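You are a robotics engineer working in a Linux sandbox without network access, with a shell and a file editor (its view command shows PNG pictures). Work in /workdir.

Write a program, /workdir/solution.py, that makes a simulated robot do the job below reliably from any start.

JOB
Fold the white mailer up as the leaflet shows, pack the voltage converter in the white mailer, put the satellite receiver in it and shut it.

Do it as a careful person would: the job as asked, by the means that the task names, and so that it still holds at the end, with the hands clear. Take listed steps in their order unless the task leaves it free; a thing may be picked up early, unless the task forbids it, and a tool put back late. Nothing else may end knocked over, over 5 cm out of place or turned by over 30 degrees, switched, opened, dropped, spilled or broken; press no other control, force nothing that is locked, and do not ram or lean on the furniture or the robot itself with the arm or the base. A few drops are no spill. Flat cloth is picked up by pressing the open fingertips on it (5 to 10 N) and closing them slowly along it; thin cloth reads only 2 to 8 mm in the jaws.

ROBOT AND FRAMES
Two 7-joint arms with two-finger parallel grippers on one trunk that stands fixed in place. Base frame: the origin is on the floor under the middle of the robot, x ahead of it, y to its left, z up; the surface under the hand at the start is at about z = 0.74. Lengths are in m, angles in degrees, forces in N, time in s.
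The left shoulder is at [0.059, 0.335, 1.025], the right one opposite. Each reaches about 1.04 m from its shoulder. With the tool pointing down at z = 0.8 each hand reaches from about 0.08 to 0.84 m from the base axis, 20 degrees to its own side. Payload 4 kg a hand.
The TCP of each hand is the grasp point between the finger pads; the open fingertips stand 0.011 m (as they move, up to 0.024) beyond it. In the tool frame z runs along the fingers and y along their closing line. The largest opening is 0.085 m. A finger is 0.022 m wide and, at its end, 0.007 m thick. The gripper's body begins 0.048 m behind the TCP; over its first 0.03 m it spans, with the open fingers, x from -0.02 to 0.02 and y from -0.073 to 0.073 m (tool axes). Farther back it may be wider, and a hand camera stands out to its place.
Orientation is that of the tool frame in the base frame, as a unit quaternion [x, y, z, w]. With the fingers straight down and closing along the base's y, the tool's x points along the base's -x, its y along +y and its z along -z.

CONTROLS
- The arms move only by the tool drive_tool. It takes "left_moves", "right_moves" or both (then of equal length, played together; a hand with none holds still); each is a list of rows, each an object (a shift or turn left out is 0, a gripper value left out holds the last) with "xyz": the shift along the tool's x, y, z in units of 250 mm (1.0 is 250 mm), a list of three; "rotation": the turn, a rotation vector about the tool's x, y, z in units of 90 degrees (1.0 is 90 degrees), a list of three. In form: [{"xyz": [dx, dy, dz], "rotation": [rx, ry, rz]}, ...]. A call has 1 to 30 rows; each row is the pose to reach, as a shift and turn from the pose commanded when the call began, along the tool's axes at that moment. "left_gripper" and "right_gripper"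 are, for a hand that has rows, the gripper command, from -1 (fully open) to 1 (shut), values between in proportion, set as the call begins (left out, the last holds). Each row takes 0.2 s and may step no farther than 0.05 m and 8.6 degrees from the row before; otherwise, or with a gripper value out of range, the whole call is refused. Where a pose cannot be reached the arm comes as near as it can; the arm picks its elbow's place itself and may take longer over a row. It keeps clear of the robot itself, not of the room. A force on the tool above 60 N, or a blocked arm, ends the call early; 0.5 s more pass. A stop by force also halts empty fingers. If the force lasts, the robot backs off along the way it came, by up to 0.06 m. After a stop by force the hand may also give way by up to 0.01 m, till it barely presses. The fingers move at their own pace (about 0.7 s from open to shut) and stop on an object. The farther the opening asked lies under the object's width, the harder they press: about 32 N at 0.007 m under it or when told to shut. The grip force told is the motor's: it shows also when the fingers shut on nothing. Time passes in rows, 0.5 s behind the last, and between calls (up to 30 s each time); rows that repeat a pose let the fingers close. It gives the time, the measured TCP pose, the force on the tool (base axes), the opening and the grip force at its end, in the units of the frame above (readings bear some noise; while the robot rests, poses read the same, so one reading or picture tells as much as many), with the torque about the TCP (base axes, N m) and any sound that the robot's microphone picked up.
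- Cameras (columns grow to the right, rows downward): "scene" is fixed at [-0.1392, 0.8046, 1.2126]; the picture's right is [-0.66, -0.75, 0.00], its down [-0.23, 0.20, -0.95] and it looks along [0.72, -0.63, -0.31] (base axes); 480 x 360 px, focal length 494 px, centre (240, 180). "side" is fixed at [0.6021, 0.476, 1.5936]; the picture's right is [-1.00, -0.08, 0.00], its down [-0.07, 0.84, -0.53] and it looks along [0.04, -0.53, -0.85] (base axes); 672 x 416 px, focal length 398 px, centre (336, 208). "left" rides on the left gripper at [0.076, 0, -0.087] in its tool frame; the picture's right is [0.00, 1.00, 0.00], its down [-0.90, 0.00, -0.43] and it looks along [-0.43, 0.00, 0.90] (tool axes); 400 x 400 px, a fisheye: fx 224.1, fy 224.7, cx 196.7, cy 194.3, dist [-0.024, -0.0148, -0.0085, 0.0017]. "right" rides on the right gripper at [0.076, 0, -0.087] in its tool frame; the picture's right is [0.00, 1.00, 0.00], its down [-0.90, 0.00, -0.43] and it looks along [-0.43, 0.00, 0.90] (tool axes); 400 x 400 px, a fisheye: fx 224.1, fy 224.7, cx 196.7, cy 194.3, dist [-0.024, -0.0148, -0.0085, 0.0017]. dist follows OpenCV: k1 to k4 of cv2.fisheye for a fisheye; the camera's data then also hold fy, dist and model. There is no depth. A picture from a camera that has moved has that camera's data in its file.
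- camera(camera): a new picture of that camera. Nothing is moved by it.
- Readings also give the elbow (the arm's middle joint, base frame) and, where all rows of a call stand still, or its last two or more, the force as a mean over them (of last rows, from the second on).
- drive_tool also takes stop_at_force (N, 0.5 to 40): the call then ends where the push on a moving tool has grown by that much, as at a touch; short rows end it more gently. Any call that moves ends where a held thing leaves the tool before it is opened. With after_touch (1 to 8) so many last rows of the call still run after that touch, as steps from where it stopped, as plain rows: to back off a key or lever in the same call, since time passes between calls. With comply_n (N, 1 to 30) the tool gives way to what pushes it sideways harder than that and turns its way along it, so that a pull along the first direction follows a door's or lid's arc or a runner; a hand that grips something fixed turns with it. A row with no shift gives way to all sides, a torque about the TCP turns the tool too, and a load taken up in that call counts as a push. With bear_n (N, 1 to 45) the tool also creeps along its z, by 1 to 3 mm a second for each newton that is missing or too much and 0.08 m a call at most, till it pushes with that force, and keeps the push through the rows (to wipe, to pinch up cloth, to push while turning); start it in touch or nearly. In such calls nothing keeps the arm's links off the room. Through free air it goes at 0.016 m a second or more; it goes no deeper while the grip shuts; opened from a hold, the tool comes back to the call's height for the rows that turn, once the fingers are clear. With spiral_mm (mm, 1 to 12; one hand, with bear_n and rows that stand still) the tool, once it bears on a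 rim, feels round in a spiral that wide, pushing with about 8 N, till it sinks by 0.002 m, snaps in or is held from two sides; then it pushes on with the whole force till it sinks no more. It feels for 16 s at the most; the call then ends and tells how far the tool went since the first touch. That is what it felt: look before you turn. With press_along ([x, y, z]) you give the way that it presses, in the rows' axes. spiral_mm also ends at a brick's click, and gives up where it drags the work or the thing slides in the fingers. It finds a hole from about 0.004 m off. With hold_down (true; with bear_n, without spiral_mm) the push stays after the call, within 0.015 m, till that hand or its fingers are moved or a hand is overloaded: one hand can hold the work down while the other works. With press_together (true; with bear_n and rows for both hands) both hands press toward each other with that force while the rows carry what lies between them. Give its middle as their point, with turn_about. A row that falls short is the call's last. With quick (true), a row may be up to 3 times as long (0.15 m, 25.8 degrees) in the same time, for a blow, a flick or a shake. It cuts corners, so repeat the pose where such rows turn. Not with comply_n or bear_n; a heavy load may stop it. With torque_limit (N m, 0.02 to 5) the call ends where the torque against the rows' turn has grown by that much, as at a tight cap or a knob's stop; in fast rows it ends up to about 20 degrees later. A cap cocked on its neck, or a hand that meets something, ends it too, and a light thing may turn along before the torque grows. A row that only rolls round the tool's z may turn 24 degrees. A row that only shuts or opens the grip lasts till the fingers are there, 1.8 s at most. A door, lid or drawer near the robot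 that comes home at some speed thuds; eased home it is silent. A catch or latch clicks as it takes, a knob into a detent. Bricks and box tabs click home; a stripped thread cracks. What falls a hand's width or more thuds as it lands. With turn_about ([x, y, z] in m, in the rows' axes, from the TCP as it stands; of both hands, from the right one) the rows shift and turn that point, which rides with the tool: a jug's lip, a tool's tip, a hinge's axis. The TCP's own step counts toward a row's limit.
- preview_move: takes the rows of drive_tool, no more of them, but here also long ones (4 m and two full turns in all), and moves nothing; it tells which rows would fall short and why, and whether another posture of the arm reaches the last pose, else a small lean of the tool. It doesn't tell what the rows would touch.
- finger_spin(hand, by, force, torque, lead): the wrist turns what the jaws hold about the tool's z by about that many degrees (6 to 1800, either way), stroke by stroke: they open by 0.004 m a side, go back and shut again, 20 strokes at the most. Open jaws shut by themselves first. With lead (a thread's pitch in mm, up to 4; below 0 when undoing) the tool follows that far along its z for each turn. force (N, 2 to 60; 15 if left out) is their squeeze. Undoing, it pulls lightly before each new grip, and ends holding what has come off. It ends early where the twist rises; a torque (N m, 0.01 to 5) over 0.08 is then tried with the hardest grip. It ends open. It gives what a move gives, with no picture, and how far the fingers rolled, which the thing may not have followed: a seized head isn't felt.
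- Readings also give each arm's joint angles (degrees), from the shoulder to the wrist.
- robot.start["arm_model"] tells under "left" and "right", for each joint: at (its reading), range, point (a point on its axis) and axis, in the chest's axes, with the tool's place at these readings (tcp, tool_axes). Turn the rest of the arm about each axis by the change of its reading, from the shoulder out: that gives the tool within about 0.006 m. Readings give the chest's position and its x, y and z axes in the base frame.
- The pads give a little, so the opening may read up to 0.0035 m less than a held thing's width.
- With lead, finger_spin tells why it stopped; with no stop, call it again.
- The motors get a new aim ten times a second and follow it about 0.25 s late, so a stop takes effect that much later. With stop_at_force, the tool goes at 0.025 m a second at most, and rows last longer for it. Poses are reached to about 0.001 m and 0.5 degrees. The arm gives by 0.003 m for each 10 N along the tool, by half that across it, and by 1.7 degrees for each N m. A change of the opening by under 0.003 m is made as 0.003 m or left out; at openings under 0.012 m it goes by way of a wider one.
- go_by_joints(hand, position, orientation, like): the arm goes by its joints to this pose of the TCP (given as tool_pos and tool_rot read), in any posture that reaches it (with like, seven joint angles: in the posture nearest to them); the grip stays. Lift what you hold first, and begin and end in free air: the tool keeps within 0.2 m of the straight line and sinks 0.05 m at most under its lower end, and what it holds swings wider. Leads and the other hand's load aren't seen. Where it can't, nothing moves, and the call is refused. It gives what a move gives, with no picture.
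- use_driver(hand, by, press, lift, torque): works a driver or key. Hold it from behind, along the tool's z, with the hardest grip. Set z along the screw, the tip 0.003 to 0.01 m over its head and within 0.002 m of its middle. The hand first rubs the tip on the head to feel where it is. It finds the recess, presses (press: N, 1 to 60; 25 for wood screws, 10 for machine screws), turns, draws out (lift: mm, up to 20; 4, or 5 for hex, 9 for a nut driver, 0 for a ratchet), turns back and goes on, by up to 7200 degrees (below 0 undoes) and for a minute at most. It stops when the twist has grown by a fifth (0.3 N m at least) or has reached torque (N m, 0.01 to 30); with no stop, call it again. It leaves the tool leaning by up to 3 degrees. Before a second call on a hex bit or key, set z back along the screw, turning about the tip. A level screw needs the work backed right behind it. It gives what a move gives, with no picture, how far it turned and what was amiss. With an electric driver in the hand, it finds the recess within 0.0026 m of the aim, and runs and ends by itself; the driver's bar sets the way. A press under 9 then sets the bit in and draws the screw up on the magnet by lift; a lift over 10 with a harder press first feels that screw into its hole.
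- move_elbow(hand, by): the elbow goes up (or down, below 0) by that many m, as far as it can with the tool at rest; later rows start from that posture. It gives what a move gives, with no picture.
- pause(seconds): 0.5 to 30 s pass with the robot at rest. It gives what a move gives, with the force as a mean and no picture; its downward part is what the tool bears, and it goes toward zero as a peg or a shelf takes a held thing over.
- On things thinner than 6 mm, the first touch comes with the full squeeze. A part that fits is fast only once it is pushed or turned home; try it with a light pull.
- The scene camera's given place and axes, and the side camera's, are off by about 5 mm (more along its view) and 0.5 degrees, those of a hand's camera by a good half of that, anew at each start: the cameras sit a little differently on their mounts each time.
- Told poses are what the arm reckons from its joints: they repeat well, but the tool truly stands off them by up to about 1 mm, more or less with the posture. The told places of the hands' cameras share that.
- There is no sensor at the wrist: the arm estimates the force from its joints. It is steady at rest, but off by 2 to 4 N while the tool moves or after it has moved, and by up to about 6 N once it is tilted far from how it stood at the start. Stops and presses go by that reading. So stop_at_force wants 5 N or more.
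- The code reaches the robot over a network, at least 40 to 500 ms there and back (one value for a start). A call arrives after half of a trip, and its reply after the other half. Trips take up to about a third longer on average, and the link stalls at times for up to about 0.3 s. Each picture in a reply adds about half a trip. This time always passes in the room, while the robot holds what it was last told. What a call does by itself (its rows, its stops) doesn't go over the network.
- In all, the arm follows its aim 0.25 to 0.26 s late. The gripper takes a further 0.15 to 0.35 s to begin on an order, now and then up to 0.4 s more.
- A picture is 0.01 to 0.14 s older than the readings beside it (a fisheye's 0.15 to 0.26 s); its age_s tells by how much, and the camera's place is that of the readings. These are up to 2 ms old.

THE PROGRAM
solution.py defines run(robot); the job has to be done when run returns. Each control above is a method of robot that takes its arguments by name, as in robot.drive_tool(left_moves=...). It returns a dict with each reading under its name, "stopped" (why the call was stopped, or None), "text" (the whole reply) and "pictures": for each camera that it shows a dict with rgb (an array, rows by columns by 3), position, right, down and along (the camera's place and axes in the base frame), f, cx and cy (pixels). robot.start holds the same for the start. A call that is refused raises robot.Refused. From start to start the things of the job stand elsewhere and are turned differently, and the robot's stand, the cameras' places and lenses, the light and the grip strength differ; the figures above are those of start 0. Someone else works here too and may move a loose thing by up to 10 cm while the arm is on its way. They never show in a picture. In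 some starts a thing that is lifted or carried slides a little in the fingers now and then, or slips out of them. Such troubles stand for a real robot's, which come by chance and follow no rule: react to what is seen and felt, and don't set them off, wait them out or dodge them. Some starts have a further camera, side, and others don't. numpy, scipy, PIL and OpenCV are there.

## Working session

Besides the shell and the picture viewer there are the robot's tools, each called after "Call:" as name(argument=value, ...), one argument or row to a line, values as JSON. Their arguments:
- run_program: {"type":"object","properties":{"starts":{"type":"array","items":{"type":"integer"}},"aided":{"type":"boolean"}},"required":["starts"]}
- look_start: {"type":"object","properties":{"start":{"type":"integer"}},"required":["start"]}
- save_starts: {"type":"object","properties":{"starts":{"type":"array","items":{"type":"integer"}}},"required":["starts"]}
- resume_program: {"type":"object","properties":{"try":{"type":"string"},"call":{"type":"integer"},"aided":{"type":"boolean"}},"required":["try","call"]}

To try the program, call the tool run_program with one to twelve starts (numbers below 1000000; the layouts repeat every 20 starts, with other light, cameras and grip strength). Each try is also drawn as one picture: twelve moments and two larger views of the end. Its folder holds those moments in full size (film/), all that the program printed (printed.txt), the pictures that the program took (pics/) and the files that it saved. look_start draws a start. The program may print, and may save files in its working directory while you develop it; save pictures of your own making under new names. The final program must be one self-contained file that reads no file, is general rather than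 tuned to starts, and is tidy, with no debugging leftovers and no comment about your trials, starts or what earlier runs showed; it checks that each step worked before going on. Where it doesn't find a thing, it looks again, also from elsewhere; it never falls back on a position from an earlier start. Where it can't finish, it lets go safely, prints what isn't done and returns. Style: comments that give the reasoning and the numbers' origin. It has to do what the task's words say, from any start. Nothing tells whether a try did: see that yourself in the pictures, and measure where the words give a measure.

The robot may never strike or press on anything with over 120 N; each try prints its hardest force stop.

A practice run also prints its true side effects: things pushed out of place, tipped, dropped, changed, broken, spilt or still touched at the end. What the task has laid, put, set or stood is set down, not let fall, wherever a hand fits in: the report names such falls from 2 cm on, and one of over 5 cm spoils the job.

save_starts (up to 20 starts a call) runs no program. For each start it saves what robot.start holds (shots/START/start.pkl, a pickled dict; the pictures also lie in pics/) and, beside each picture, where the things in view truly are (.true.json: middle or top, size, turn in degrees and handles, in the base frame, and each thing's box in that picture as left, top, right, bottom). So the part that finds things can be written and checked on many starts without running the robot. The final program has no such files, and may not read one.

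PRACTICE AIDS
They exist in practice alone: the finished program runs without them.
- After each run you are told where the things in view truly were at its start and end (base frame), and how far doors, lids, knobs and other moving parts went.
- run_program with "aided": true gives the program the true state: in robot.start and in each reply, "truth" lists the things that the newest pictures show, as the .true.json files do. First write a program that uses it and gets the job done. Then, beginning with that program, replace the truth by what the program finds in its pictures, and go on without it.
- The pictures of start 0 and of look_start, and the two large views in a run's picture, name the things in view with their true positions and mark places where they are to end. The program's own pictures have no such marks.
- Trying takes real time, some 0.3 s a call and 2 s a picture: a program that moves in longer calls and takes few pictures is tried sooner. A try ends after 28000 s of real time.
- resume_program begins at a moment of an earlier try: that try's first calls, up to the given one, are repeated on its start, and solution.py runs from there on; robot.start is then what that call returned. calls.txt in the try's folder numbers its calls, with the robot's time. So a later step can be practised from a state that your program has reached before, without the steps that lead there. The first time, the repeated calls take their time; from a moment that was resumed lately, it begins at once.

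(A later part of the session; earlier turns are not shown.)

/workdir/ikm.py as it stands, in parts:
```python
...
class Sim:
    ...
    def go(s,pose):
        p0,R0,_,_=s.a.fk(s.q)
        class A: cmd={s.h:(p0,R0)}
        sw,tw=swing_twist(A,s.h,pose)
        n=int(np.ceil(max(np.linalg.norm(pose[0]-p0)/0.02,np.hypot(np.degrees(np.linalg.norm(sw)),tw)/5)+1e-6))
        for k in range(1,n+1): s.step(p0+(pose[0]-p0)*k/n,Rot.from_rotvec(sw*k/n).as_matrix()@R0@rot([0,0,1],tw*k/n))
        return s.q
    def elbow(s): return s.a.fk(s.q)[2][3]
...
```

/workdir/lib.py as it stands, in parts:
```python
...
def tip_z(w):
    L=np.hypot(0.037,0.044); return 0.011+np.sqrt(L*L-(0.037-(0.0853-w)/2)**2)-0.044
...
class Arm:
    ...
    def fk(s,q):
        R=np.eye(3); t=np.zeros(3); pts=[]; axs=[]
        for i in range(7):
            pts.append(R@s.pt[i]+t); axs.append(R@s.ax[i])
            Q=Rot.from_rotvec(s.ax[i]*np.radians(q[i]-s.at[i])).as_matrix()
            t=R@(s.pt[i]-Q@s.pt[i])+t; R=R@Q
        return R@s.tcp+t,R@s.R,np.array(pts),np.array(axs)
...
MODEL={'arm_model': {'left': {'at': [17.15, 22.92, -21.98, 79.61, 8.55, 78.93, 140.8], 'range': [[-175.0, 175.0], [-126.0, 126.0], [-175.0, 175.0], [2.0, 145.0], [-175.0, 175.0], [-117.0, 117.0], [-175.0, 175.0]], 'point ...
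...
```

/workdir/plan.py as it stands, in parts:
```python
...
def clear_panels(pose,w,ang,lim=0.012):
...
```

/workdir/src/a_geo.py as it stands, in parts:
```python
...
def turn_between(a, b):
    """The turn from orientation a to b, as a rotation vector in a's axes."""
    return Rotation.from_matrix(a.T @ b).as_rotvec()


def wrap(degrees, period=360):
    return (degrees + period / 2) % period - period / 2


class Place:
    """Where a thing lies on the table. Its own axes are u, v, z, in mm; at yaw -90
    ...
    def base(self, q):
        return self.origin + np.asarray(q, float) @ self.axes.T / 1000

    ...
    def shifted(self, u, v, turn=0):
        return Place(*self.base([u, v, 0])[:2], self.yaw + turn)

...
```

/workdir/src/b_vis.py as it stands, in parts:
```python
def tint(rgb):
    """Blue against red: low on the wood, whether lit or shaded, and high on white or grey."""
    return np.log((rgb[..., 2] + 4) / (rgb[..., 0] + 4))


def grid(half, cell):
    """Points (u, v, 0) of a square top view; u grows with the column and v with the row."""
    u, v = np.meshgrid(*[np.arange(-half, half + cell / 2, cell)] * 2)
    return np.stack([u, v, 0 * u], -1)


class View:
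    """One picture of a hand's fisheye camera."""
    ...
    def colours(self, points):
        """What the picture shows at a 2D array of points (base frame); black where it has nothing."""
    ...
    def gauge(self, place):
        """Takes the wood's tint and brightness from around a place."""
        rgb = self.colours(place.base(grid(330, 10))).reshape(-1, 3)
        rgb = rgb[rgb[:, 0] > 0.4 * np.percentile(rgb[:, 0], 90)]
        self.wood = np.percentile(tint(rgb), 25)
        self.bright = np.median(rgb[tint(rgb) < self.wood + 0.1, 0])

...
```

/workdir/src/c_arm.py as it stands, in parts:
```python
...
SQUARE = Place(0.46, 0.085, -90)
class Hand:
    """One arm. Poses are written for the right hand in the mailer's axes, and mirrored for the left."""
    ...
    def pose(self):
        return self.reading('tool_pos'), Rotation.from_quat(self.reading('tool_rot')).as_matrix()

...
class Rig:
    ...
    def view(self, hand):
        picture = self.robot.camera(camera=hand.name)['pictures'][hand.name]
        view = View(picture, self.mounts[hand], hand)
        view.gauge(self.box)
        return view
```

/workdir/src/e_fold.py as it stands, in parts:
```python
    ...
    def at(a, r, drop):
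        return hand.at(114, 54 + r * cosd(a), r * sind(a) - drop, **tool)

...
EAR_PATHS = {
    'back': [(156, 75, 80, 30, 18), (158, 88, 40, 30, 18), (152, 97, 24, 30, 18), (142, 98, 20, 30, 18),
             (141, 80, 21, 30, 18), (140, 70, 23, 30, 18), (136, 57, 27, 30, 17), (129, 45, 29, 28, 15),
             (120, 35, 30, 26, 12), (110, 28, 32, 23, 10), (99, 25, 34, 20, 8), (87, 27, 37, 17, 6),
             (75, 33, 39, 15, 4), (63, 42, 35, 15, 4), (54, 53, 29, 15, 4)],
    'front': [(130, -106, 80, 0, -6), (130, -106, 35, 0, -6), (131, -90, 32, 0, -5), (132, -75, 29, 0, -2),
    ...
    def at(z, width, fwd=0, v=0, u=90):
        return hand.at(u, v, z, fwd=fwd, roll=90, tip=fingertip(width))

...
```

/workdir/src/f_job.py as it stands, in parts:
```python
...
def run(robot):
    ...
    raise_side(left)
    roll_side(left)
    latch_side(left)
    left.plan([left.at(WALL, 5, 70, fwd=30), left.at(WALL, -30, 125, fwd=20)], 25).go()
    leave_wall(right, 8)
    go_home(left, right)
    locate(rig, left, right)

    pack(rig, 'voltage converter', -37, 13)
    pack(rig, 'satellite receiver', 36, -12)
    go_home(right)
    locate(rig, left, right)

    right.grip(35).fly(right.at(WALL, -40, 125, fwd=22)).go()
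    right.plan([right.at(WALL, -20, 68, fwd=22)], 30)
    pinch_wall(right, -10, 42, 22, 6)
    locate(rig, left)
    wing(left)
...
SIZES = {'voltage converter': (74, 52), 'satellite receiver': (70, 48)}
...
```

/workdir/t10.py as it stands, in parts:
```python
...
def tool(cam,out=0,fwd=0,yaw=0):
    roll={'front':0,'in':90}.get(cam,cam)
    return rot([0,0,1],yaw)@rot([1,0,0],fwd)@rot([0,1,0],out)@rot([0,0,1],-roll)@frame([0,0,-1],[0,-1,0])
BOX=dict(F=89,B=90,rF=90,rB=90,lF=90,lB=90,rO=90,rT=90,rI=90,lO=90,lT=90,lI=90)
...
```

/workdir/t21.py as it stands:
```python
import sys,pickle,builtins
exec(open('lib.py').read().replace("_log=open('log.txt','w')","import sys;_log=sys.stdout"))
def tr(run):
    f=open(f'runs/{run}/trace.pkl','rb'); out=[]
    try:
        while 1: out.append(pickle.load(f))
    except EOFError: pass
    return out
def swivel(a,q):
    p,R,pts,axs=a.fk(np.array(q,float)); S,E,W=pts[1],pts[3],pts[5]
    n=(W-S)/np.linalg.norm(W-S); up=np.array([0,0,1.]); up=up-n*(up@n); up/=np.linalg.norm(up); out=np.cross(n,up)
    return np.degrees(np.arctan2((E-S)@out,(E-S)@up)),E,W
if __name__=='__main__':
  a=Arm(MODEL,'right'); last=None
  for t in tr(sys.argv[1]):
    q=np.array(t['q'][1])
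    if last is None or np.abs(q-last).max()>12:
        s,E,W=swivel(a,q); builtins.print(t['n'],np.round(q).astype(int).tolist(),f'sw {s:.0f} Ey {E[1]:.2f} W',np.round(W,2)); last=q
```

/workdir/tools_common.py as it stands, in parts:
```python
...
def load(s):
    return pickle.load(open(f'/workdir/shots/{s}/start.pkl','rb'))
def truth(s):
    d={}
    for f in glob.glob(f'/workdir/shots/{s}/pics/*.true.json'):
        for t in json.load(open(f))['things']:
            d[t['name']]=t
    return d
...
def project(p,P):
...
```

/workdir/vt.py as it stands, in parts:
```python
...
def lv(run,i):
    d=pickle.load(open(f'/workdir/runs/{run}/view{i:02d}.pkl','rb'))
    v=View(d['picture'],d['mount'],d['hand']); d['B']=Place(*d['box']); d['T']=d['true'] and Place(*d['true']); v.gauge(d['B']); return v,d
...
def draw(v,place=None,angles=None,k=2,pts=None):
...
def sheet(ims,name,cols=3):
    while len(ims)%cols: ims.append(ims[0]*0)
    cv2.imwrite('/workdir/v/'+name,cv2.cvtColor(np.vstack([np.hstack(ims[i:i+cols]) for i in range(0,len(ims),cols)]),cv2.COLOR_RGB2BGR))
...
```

```bash
cd /workdir; cat > t22.py <<'EOF'
exec(open('ikm.py').read().split("if __name__")[0])
from t21 import tr,swivel
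print=builtins.print
import vt
from scipy.optimize import least_squares
a=Arm(MODEL,'right')
T={t['n']:t for t in tr('063_start4')}
for i,j in ((198,199),(56,63),(145,148),(148,151),(86,93),(17,24)):
    q1=np.array(T[j]['q'][1]); p,R,_,_=a.fk(q1)
    for g in (0,0.02): print(i,j,g,np.round(Sim('right',T[i]['q'][1],g).go((p,R))-q1).astype(int).tolist())
print(T[200]['q'][1],swivel(a,T[200]['q'][1]))
class R0: box=vt.SQUARE
H=vt.Hand.__new__(vt.Hand); H.rig=R0; H.side=1
def ik(pose,sw,q0):
    def e(q):
        p,R,_,_=a.fk(q); return np.r_[(p-pose[0])*1000,np.degrees(vt.turn_between(R,pose[1])),swivel(a,q)[0]-sw]
    return least_squares(e,q0).x
for name,keys in (('wing',vt.WING_PATH),('ear',vt.EAR_PATHS['back']+vt.EAR_PATHS['back'][-2:-7:-1]+vt.EAR_PATHS['front'])):
  for sw in (-10,5,15):
    q=ik(H.at(*keys[0]),sw,[20,30,0,110,60,30,90.]); S=Sim('right',q); E=[]
    for k in keys[1:]: S.go(H.at(*k)); E.append((S.elbow()[1],S.q[4],S.q[5],S.q[6]))
    E=np.array(E); print(name,sw,np.round(q).astype(int).tolist(),'min',np.round(E.min(0),2),'max',np.round(E.max(0),2),np.round(S.q))
EOF
python t22.py
```

```text
198 199 0 [8, -7, 16, 0, -26, -3, 25]
198 199 0.02 [8, -7, 15, 0, -25, -3, 24]
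56 63 0 [2, -1, 3, 0, -19, -1, 19]
56 63 0.02 [2, -1, 3, 0, -18, -1, 17]
145 148 0 [3, 0, 3, 0, 0, 0, 0]
145 148 0.02 [2, 0, 2, 0, 0, 0, 0]
148 151 0 [-1, 0, -2, 0, 1, 0, -1]
148 151 0.02 [-2, -1, -3, 0, 3, 0, -2]
86 93 0 [6, -2, 9, 0, -9, -3, 8]
86 93 0.02 [5, -2, 8, 0, -9, -2, 8]
17 24 0 [-13, 0, -20, -1, 21, -1, -19]
17 24 0.02 [-13, 0, -20, -1, 22, 0, -19]
[-29.9, 36.0, -63.9, 114.3, 26.5, 30.3, 138.2] (np.float64(35.445092832664166), array([ 0.2659, -0.4588,  1.3688]), array([ 0.414 , -0.2438,  1.1934]))
wing -10 [36, 20, 28, 120, 126, -41, 34] min [ -0.23 109.87 -62.93  11.12] max [ -0.08 126.18 -10.24  37.87] [ 76.  37.  43. 111. 122. -15.  11.]
wing 5 [4, 20, -12, 119, -36, 31, 197] min [ -0.33 -40.36   5.72 168.84] max [ -0.11 -32.85  50.1  196.06] [ 69.  35.  32. 111. -34.  10. 169.]
wing 15 [-13, 23, -35, 118, -17, 26, 179] min [ -0.39 -16.13   4.85 147.84] max [ -0.12 -11.97  45.19 177.94] [ 64.  34.  26. 111. -12.   8. 149.]
ear -10 [26, 36, 18, 116, 95, -36, 67] min [ -0.22  78.85 -54.23 -12.29] max [ -0.06 148.44 -26.57  82.06] [ 70.  44.  37. 104. 141. -38. -12.]
ear 5 [8, 36, -7, 115, 104, -22, 63] min [ -0.31  76.66 -51.79 -18.84] max [ -0.07 154.1   -9.94  91.18] [ 66.  42.  29. 103. 148. -35. -19.]
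ear 15 [-3, 38, -23, 115, 118, -13, 51] min [ -0.41 104.61 -52.43 -16.91] max [ -0.07 152.47   7.66  61.75] [ 67.  42.  31. 103. 146. -36. -17.]
```

```bash
cd /workdir; python - <<'EOF'
from tools_common import *
import vt
ims=[]
for s in range(20):
    d=load(s); t=truth(s)
    print(s,np.round(d['right_elbow'],2),np.round(d['left_elbow'],2),{k[:8]:(np.round(v.get('centre',[0,0])[:2],2).tolist(),v.get('yaw')) for k,v in t.items() if not k.startswith(('white','sat','volt'))})
    if s in (0,4,5,9,13,14): ims.append(cv2.resize(d['pictures']['scene']['rgb'],(480,360)))
vt.sheet(ims,'a.png')
EOF
```

```text
0 [ 0.27 -0.39  1.38] [0.28 0.38 1.38] {'small wo': ([0.74, -0.22], 34.0)}
1 [ 0.18 -0.43  1.41] [0.2  0.3  1.42] {}
2 [ 0.22 -0.29  1.41] [0.25 0.25 1.39] {}
3 [ 0.19 -0.24  1.42] [0.25 0.25 1.39] {}
4 [ 0.19 -0.43  1.41] [0.22 0.29 1.41] {'small wo': ([0.55, -0.29], 116.0)}
5 [ 0.18 -0.43  1.42] [0.27 0.39 1.38] {}
6 [ 0.27 -0.44  1.37] [0.16 0.26 1.43] {'small wo': ([0.54, -0.34], -14.0)}
7 [ 0.25 -0.43  1.39] [0.27 0.36 1.39] {'small wo': ([0.58, -0.31], -30.0)}
8 [ 0.18 -0.43  1.42] [0.18 0.34 1.43] {'small wo': ([0.62, -0.24], 74.0)}
9 [ 0.26 -0.43  1.38] [0.28 0.36 1.38] {'small wo': ([0.72, -0.25], -120.0)}
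10 [ 0.26 -0.4   1.39] [0.24 0.36 1.4 ] {'small wo': ([0.44, -0.3], 28.0)}
11 [ 0.24 -0.22  1.39] [0.24 0.27 1.4 ] {'small wo': ([0.47, -0.3], -129.0)}
12 [ 0.18 -0.49  1.4 ] [0.21 0.32 1.42] {'small wo': ([0.6, -0.3], 116.0)}
13 [ 0.28 -0.48  1.35] [0.29 0.31 1.38] {'small wo': ([0.36, -0.31], -43.0)}
14 [ 0.22 -0.28  1.41] [0.21 0.28 1.41] {'small wo': ([0.43, -0.34], 1.0)}
15 [ 0.21 -0.42  1.41] [0.21 0.28 1.41] {'small wo': ([0.39, -0.31], -79.0)}
16 [ 0.19 -0.43  1.41] [0.24 0.36 1.4 ] {}
17 [ 0.25 -0.44  1.39] [0.22 0.28 1.41] {'small wo': ([0.49, -0.28], 108.0)}
18 [ 0.23 -0.48  1.38] [0.27 0.32 1.39] {}
19 [ 0.3  -0.18  1.34] [0.3  0.29 1.37] {'small wo': ([0.65, -0.33], -149.0)}
```

View /workdir/v/a.png

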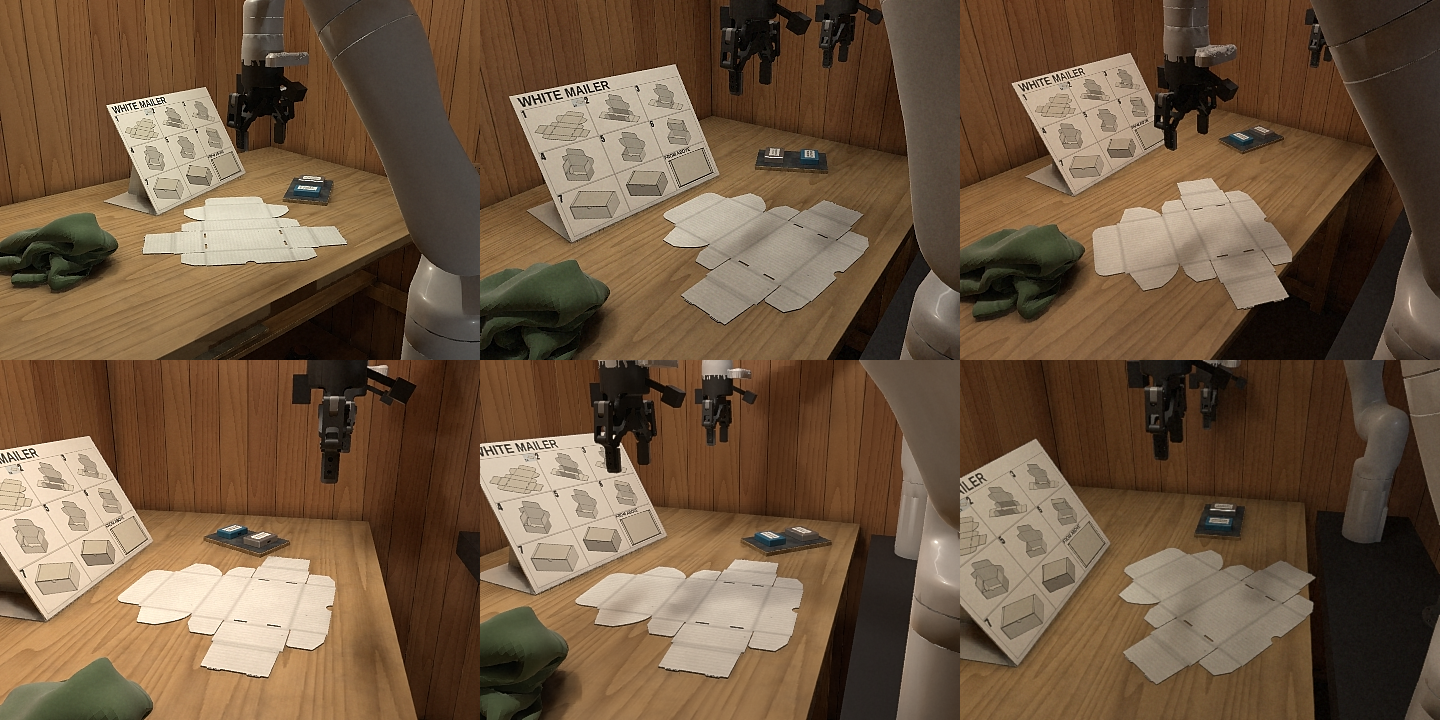

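```bash
cd /workdir; python - <<'EOF'
from tools_common import *
import vt
ims=[]
for s in range(20):
    p=load(s)['pictures']['scene']
    y,x=np.meshgrid(np.arange(-0.2,-0.75,-0.002),np.arange(0.9,0.1,-0.003))
    q=project(p,np.stack([x,y,0*x+0.74],-1)).astype(np.float32)
    im=cv2.remap(p['rgb'],q[...,0],q[...,1],cv2.INTER_LINEAR)
    for yy in (-0.4,-0.5,-0.6): im[::4,int((-0.2-yy)/0.002)]=(0,255,255)
    cv2.putText(im,str(s),(5,20),0,0.7,(255,255,255),2); ims.append(im)
vt.sheet(ims,'a.png',5)
EOF
```

```text
(no output)
```

View /workdir/v/a.png

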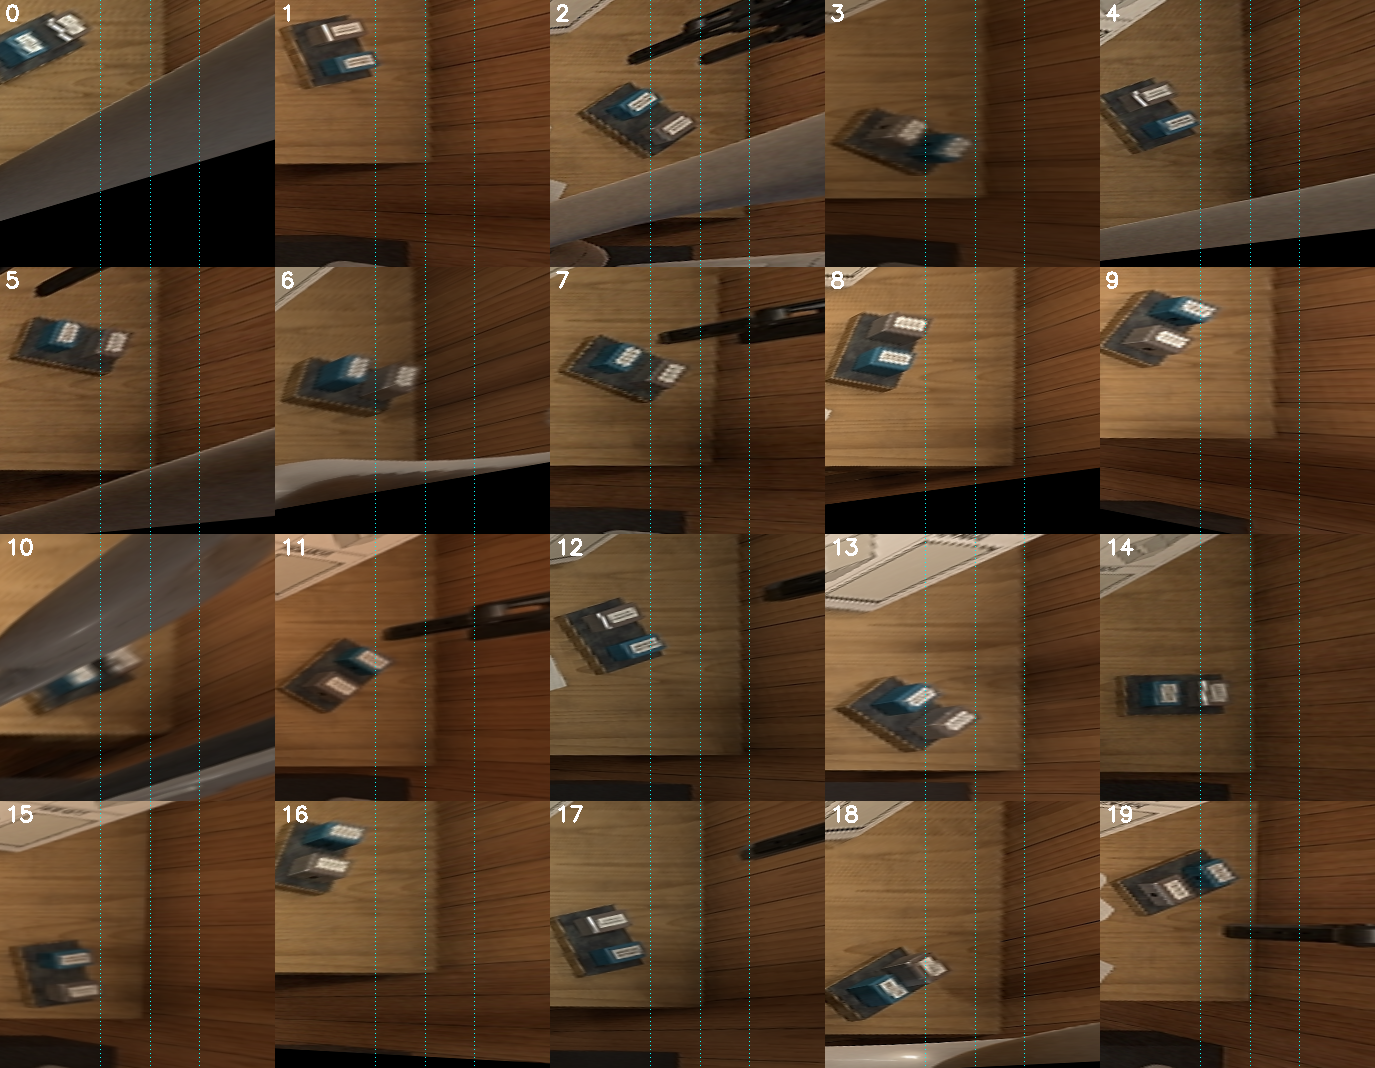

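```bash
cd /workdir; cat plan.py | head -60; echo ......; cat t10.py | head -30; echo ....; grep -n "^def \|^[A-Z]* *=" model.py
```

```text
# offline geometry: panel model, clearances, drawing, IK
import numpy as np, cv2, pickle
from scipy.spatial.transform import Rotation as Rot
import model
from model import rotm, box, corners, EDGES, tip_z
def hand_boxes(w):
    b=model.hand_boxes(w)
    b['wrist']=box([0,0,-0.225],[0.04,0.04,0.08])
    b['cam']=box([0.083,0,-0.100],[0.014,0.015,0.015],rotm([0,1,0],-25.5))
    b['mount']=box([-0.045,0,-0.115],[0.015,0.02,0.02])
    b['vision']=box([0.05,0,-0.16],[0.022,0.047,0.014])
    return b
H=0.0015
def mirror(poly): return [(-a,b) for a,b in poly]
P={}  # name: parent,pivot,axis,poly
P['floor']=(None,None,None,[(-.093,-.054),(.093,-.054),(.093,.054),(-.093,.054)])
P['F']=('floor',(0,-.054),(-1,0,0),[(-.09,-.054),(.09,-.054),(.09,-.1145),(-.09,-.1145)])
P['B']=('floor',(0,.054),(1,0,0),[(-.09,.054),(.09,.054),(.09,.115),(-.09,.115)])
P['L']=('B',(0,.115),(1,0,0),[(-.082,.115),(.082,.115),(.082,.2195),(-.082,.2195)])
P['T']=('L',(0,.2195),(1,0,0),[(-.077,.2195),(.077,.2195),(.077,.255),(.071,.268),(.058,.274),(-.058,.274),(-.071,.268),(-.077,.255)])
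for s,n in ((1,'r'),(-1,'l')):
    m=(lambda p:p) if s>0 else mirror; ax=(0,-s,0)
    P[n+'O']=('floor',(s*.0934,0),ax,m([(.0934,-.054),(.1543,-.054),(.1543,.054),(.0934,.054)]))
    P[n+'T']=(n+'O',(s*.1543,0),ax,m([(.1543,-.052),(.161,-.052),(.161,.052),(.1543,.052)]))
    P[n+'I']=(n+'T',(s*.161,0),ax,m([(.161,-.051),(.219,-.048),(.219,.048),(.161,.051)]))
    for t,e in ((-1,'F'),(1,'B')):
        P[n+e]=(e,(s*.09,0),ax,m([(.09,t*.057),(.139,t*.057),(.139,t*.097),(.115,t*.112),(.09,t*.112)]))
    P[n+'W']=('L',(s*.082,0),ax,m([(.082,.117),(.095,.120),(.11,.130),(.123,.144),(.134,.160),(.134,.194),(.082,.212)]))
def samples(poly,d=0.004):
    poly=np.array(poly); pts=[]
    for a,b in zip(poly,np.roll(poly,-1,0)):
        n=max(1,int(np.linalg.norm(b-a)/0.002)); pts+=[a+(b-a)*k/n for k in range(n)]
    lo,hi=poly.min(0),poly.max(0); c=(poly*1e5).astype(np.int32)
    pts+=[(x,y) for x in np.arange(lo[0],hi[0],d) for y in np.arange(lo[1],hi[1],d) if cv2.pointPolygonTest(c,(x*1e5,y*1e5),False)>0]
    pts=np.array(pts); return np.c_[pts,np.full(len(pts),H)]
S={n:samples(p[3]) for n,p in P.items()}
def tf(n,ang):
    par,piv,ax,_=P[n]
    if par is None: return np.eye(3),np.zeros(3)
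    R0,t0=tf(par,ang); R=rotm(ax,ang.get(n,0)); c=np.array([*piv,H])
    return R0@R,R0@(c-R@c)+t0
def panel_pts(ang):
    out={}
    for n in P:
        R,t=tf(n,ang); out[n]=S[n]@R.T+t
    return out
def sdf(b,pts):
    c,h,R=b; q=np.abs((pts-c)@R)-h
_hp={}
def hand_pts(w):
    k=round(w,4)
    if k not in _hp:
        out={}
        for n,(c,h,R) in hand_boxes(w).items():
            g=[np.linspace(-x,x,max(2,int(2*x/0.006)+1)) for x in h]
            G=np.stack(np.meshgrid(*g),-1).reshape(-1,3); G=G[(np.abs(np.abs(G)-h)<1e-9).any(1)]
            if n in('wrist','base2'):
                r=np.hypot(G[:,0],G[:,1]); G[:,:2]*=np.minimum(1,h[0]/np.maximum(r,1e-9))[:,None]
            out[n]=G@R.T+c
......
from plan import *
def tool(cam,out=0,fwd=0,yaw=0):
    roll={'front':0,'in':90}.get(cam,cam)
    return rot([0,0,1],yaw)@rot([1,0,0],fwd)@rot([0,1,0],out)@rot([0,0,1],-roll)@frame([0,0,-1],[0,-1,0])
BOX=dict(F=89,B=90,rF=90,rB=90,lF=90,lB=90,rO=90,rT=90,rI=90,lO=90,lT=90,lI=90)
if __name__=='__main__':
  for w in (0.052,0.058):
    for u in (0.02,0.03,0.035,0.04):
        for o in (0,-6,-10,-14):
            R=tool('front',o,10)
            p=pose([u,0.002,0.011+0.026*np.sin(np.radians(-o))],R,(0,0,tip_z(0.052)))
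            print(w,u,o,clear_panels(p,w,BOX,0.01))
....
3:def rotm(axis,deg): return Rot.from_rotvec(np.asarray(axis,float)/np.linalg.norm(axis)*np.radians(deg)).as_matrix()
4:def box(c,h,R=np.eye(3)): return (np.array(c,float),np.array(h,float),R)
5:def link(a,b,hx,ht):
11:def r2(v,a):
13:def grip_angle(w):
17:def tip_z(w):
19:def hand_boxes(w):
41:def corners(b):
44:EDGES=[(i,j) for i in range(8) for j in range(i+1,8) if bin(i^j).count('1')==1]
```

```bash
cd /workdir; sed -n 60,90p plan.py | grep -A14 "def clear_panels"; cat > t23.py <<'EOF'
from t10 import *
def chk(keys,ang,w=0,n=3):
    keys=np.array([list(k)+[0]*(6-len(k)) for k in keys],float)
    for a,b in zip(keys,keys[1:]):
        for t in np.arange(n)/n:
            k=a+(b-a)*t; p=pose(k[:3]/1000,tool(k[5],k[3],k[4]),(0,0,tip_z(w)))
            print(np.round(k).astype(int).tolist(),clear_panels(p,w,ang,0.014))
if __name__=='__main__':
    A=dict(F=68,B=65)
    for keys in ([(156,75,80,30,18),(158,88,40,30,18),(152,97,24,30,18),(142,98,20,30,18),(141,80,21,30,18)],
                 [(158,75,80,18,18),(160,88,40,19,18),(154,97,24,21,18),(142,98,20,25,18),(141,80,21,27,18)]):
        chk(keys,A,n=2); print()
    chk([(180,-10,150,10,10,30),(172,78,130,14,0,15),(150,78,118,20,0,5),(124,78,110,27,0),(120,66.5,106,30,0),(120,66.5,106,30,0)],BOX,n=2)
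EOF
python t23.py
```

```text
def clear_panels(pose,w,ang,lim=0.012):
    p,R=pose; out=[]; B=hand_boxes(w)
    for pn,pts in panel_pts(ang).items():
        q=(pts-p)@R
        ds={n:hsdf(n,b,q).min()-H for n,b in B.items()}
        pads=min((d,n) for n,d in ds.items() if n.startswith('pad')); rest=min((d,n) for n,d in ds.items() if not n.startswith('pad'))
        for d,n in (pads,rest):
            if d<lim: out.append(f'{pn}:{n}={d*1000:.1f}')
    z=min(((v@R.T+p)[:,2].min(),n) for n,v in hand_pts(w).items() if not n.startswith(('pad','back')))
    if z[0]<lim: out.append(f'table:{z[1]}={z[0]*1000:.1f}')
    return ' '.join(out)
def clear_hands(a,wa,b,wb):
    best=(9,'','')
    Bb=hand_boxes(wb)
    for n,pts in hand_pts(wa).items():
[156, 75, 80, 30, 18, 0] 
[157, 82, 60, 30, 18, 0] 
[158, 88, 40, 30, 18, 0] rB:pad+=11.6
[155, 92, 32, 30, 18, 0] rB:pad+=13.0 rB:back+=13.2
[152, 97, 24, 30, 18, 0] rB:back+=13.4
[147, 98, 22, 30, 18, 0] rB:pad+=12.6 rB:back+=11.2 rW:coup+=13.3
[142, 98, 20, 30, 18, 0] rB:pad+=9.8 rB:back+=9.6 rW:coup+=9.9
[142, 89, 20, 30, 18, 0] rB:pad+=3.8 rB:back+=1.1

[158, 75, 80, 18, 18, 0] 
[159, 82, 60, 18, 18, 0] 
[160, 88, 40, 19, 18, 0] rB:pad+=13.1
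[157, 92, 32, 20, 18, 0] rB:pad+=13.8 rB:back+=12.3
[154, 97, 24, 21, 18, 0] rB:back+=12.9 rW:coup+=10.8
[148, 98, 22, 23, 18, 0] rB:pad+=11.4 rB:back+=10.5 rW:coup+=8.5
[142, 98, 20, 25, 18, 0] rB:pad+=8.4 rB:back+=8.9 rW:coup+=6.1
[142, 89, 20, 26, 18, 0] rB:pad+=2.8 rB:back+=0.7 rW:fol+=12.5

[180, -10, 150, 10, 10, 30] 
[176, 34, 140, 12, 5, 22] 
[172, 78, 130, 14, 0, 15] 
[161, 78, 124, 17, 0, 10] 
[150, 78, 118, 20, 0, 5] 
[137, 78, 114, 24, 0, 2] rW:pad+=11.6
[124, 78, 110, 27, 0, 0] rW:pad+=11.5 rW:spring+=7.5
[122, 72, 108, 28, 0, 0] rW:pad+=5.7 rW:fol+=3.8
[120, 66, 106, 30, 0, 0] rW:pad+=-0.0 rW:fol+=-1.6
[120, 66, 106, 30, 0, 0] rW:pad+=-0.0 rW:fol+=-1.6
```

```bash
cd /workdir; python - <<'EOF'
from vt import *
ims=[]
for run,i in (('063_start4',28),('063_start4',29),('063_start4',30),('063_start4',33),('063_start13',28),('063_start13',29)):
    v,d=lv(run,i); ims.append(draw(v,k=1.4))
sheet(ims,'a.png')
EOF
```

```text
(no output)
```

View /workdir/v/a.png

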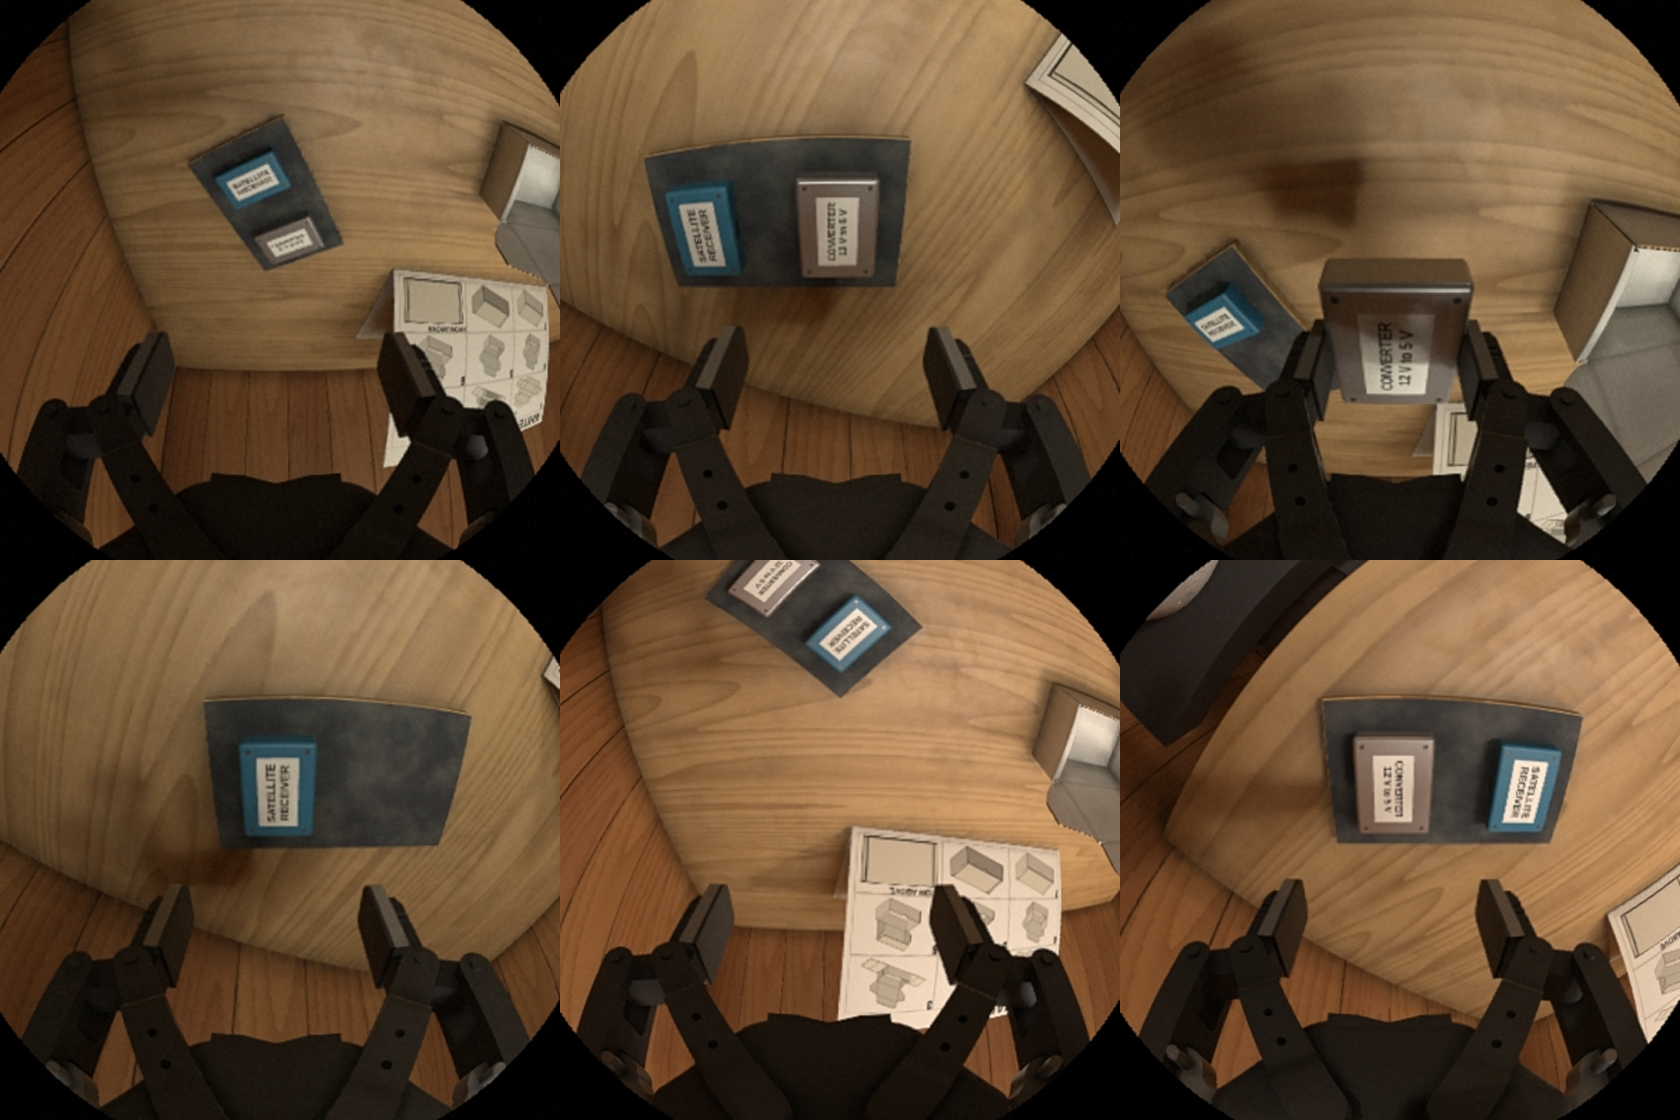

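```bash
cd /workdir; python - <<'EOF'
from vt import *
from tools_common import load,truth
ims=[]
def crop(v,t):
    P=Place(*t['centre'][:2],t['yaw']); g=grid(45,0.5); g[...,2]=(t['centre'][2]+0.009-0.74)*1000
    im=np.uint8(v.colours(P.base(g)))
    im[::3,90-52]=im[::3,90+52]=im[90-30,::3]=im[90+30,::3]=(255,0,0)
    return im
for run,i in (('063_start4',29),('063_start13',29),('063_start4',39)):
    v,d=lv(run,i)
    for n in SIZES: ims.append(crop(v,d['truth'][n]))
for s in range(20):
    t=truth(s); p=load(s)['pictures']['right']; v=View(p,np.zeros(6))
    for n in SIZES:
        if n in t:
            c=crop(v,t[n])
            if (c.sum(2)==0).mean()<0.05: cv2.putText(c,str(s),(2,12),0,0.45,(255,255,0)); ims.append(c)
print(len(ims)); sheet(ims[:40],'a.png',8)
EOF
```

```text
45
```

View /workdir/v/a.png

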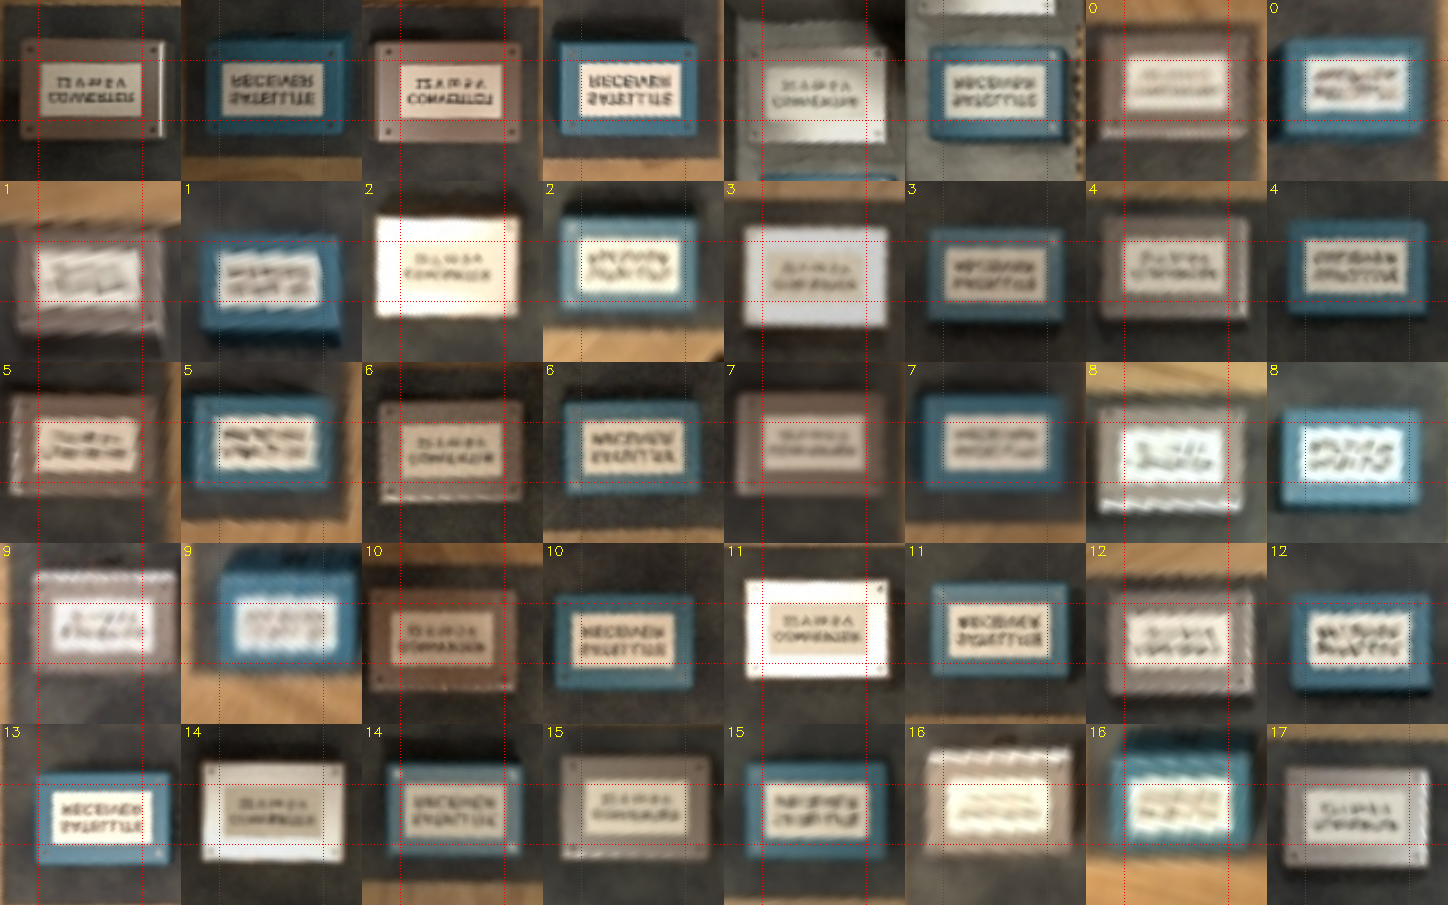

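```bash
cd /workdir; cat >> src/d_look.py <<'EOF'


DEVICES = {'voltage converter': (74, 52), 'satellite receiver': (70, 48)}
LABEL = (51, 28)


def spot_devices(view, around, half, top):
    """name: place of each device in view whose top lies about top mm over the table. Its v is its long axis."""
    rgb = view.colours(around.base(grid(half, 1) + [0, 0, top]))
    light, groups = np.minimum(rgb[..., 0], rgb[..., 2]), []
    for level in np.geomspace(25, 245, 30):
        for contour in cv2.findContours(np.uint8(light > level), cv2.RETR_LIST, cv2.CHAIN_APPROX_NONE)[0]:
            area = cv2.contourArea(contour, True)
            if not 900 < -area < 4500:
                continue
            middle, (a, b), turn = cv2.minAreaRect(contour)
            misfit = min(np.abs(np.subtract((max(a, b), min(a, b)), size)).max() for size in (LABEL, (72, 50)))
            if misfit < 6 and -area > 0.8 * a * b:
                group = next((g for g in groups if np.hypot(*np.subtract(g[0][:2], middle)) < 8), None)
                if group is None:
                    groups.append(group := [])
                group.append((*middle, turn + 90 * (a > b)))
    found = {}
    for group in sorted(groups, key=len):
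        column, row, turn = np.array(group).T
        place = around.shifted(np.median(column) - half, np.median(row) - half, turn[0] + np.median(wrap(turn - turn[0], 180)))
        points = grid(32, 1) + [0, 0, top]
        rgb, u, v = view.colours(place.base(points)), np.abs(points[..., 0]), np.abs(points[..., 1])
        text, margin, case = (u < 8) & (v < 19), (u > 9) & (u < 13) & (v < 22), (u < 22) & ((u > 17) | (v > 28))
        printed = rgb[text, 2].mean() / rgb[margin, 2].mean()
        blue = np.percentile(tint(rgb[case]), 70) - np.median(tint(rgb[margin]))
        DBG.append((place, len(group), printed, blue, np.median(tint(rgb[margin])) - view.wood))
        if printed < 0.98:
            found['satellite receiver' if blue > 0.3 else 'voltage converter'] = place
    return found
DBG = []
EOF
cat > t24.py <<'EOF'
from vt import *
from tools_common import load,truth
import time
def test(tag,v,t,top=30):
    DBG.clear(); f=spot_devices(v,SQUARE.shifted(300,80),330,top); s=tag
    for P,n,pr,bl,wh in DBG:
        m=[k for k in DEVICES if k in t and np.hypot(*(P.origin[:2]-t[k]['centre'][:2]))<0.02]
        s+=f" | {m[0][0]+'%.0f/%.0f'%(1000*np.hypot(*(P.origin[:2]-t[m[0]]['centre'][:2])),wrap(P.yaw+90-t[m[0]]['yaw'],180)) if m else 'FALSE(%.2f,%.2f)'%(P.x,P.y)} n{n} p{pr:.2f} b{bl:.2f} w{wh:.2f}"
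    print(s)
if __name__=='__main__':
  for run,i in (('063_start4',28),('063_start4',29),('063_start4',33),('063_start13',28),('063_start13',29),('063_start4',39),('063_start4',37)):
    v,d=lv(run,i); test(f'{run}/{i}',v,d['truth'],30 if i<35 else 21)
  for s in range(20):
    v=View(load(s)['pictures']['right'],np.zeros(6)); v.gauge(SQUARE); test(str(s),v,truth(s))
EOF
python t24.py
```

```text
063_start4/28 | s1/1 n11 p0.75 b0.69 w0.52 | v1/1 n12 p0.86 b-0.06 w0.47
063_start4/29 | v1/1 n7 p0.85 b-0.11 w0.46 | s1/1 n12 p0.73 b0.86 w0.50
063_start4/33 | s1/1 n12 p0.75 b0.84 w0.49
063_start13/28 | v1/-1 n2 p0.90 b0.02 w0.44 | s1/-0 n7 p0.76 b0.48 w0.50
063_start13/29 | v2/0 n8 p0.83 b-0.07 w0.44 | s2/-0 n11 p0.76 b0.65 w0.53
063_start4/39 | s0/1 n7 p0.77 b0.48 w0.58
063_start4/37 | s1/1 n6 p0.78 b0.50 w0.57
0 | v4/0 n11 p0.90 b-0.15 w0.52 | s3/0 n12 p0.78 b0.50 w0.65
1 | v4/-0 n9 p0.87 b-0.10 w0.49 | s5/0 n12 p0.78 b0.57 w0.58
2 | s4/0 n8 p0.79 b0.35 w0.57 | v4/0 n14 p0.80 b0.13 w0.53
3 | s1/1 n9 p0.78 b0.46 w0.54 | v2/1 n16 p0.78 b0.13 w0.59
4 | s3/1 n10 p0.77 b0.62 w0.53 | v3/1 n11 p0.86 b-0.03 w0.48
5 | v4/0 n11 p0.84 b-0.11 w0.48 | s6/0 n11 p0.74 b0.59 w0.60
6 | s2/-1 n9 p0.76 b0.53 w0.50 | v2/-1 n10 p0.90 b-0.01 w0.43
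7 | s5/-0 n8 p0.79 b0.64 w0.56 | v5/-0 n11 p0.87 b-0.10 w0.47
8 | s3/1 n10 p0.81 b0.38 w0.64 | v4/0 n11 p0.91 b-0.11 w0.57
9 | s9/0 n9 p0.87 b0.48 w0.67 | v8/-0 n10 p0.92 b-0.13 w0.57
10 | v5/-0 n9 p0.81 b-0.13 w0.37 | s6/0 n10 p0.75 b0.63 w0.51
11 | s3/-0 n9 p0.75 b0.49 w0.52 | v2/0 n17 p0.80 b0.20 w0.51
12 | s4/0 n10 p0.75 b0.55 w0.58 | v4/-0 n11 p0.84 b-0.05 w0.52
13 | v8/-0 n5 p0.93 b-0.04 w0.46 | s6/-0 n9 p0.77 b0.47 w0.56
14 | s2/0 n9 p0.79 b0.35 w0.50 | v1/0 n15 p0.76 b0.19 w0.46
15 | s2/0 n7 p0.75 b0.58 w0.51 | v3/0 n11 p0.85 b0.01 w0.45
16 | s5/-0 n8 p0.83 b0.45 w0.68 | v6/-0 n12 p0.91 b-0.16 w0.61
17 | v1/0 n8 p0.84 b0.01 w0.50 | s1/0 n9 p0.75 b0.65 w0.49
18 | v2/0 n8 p0.83 b0.03 w0.49 | s2/-0 n13 p0.75 b0.58 w0.57
19 | FALSE(0.39,-0.20) n1 p1.00 b-0.00 w0.45 | v2/-0 n11 p0.84 b-0.02 w0.49 | s2/-0 n12 p0.75 b0.69 w0.52
```

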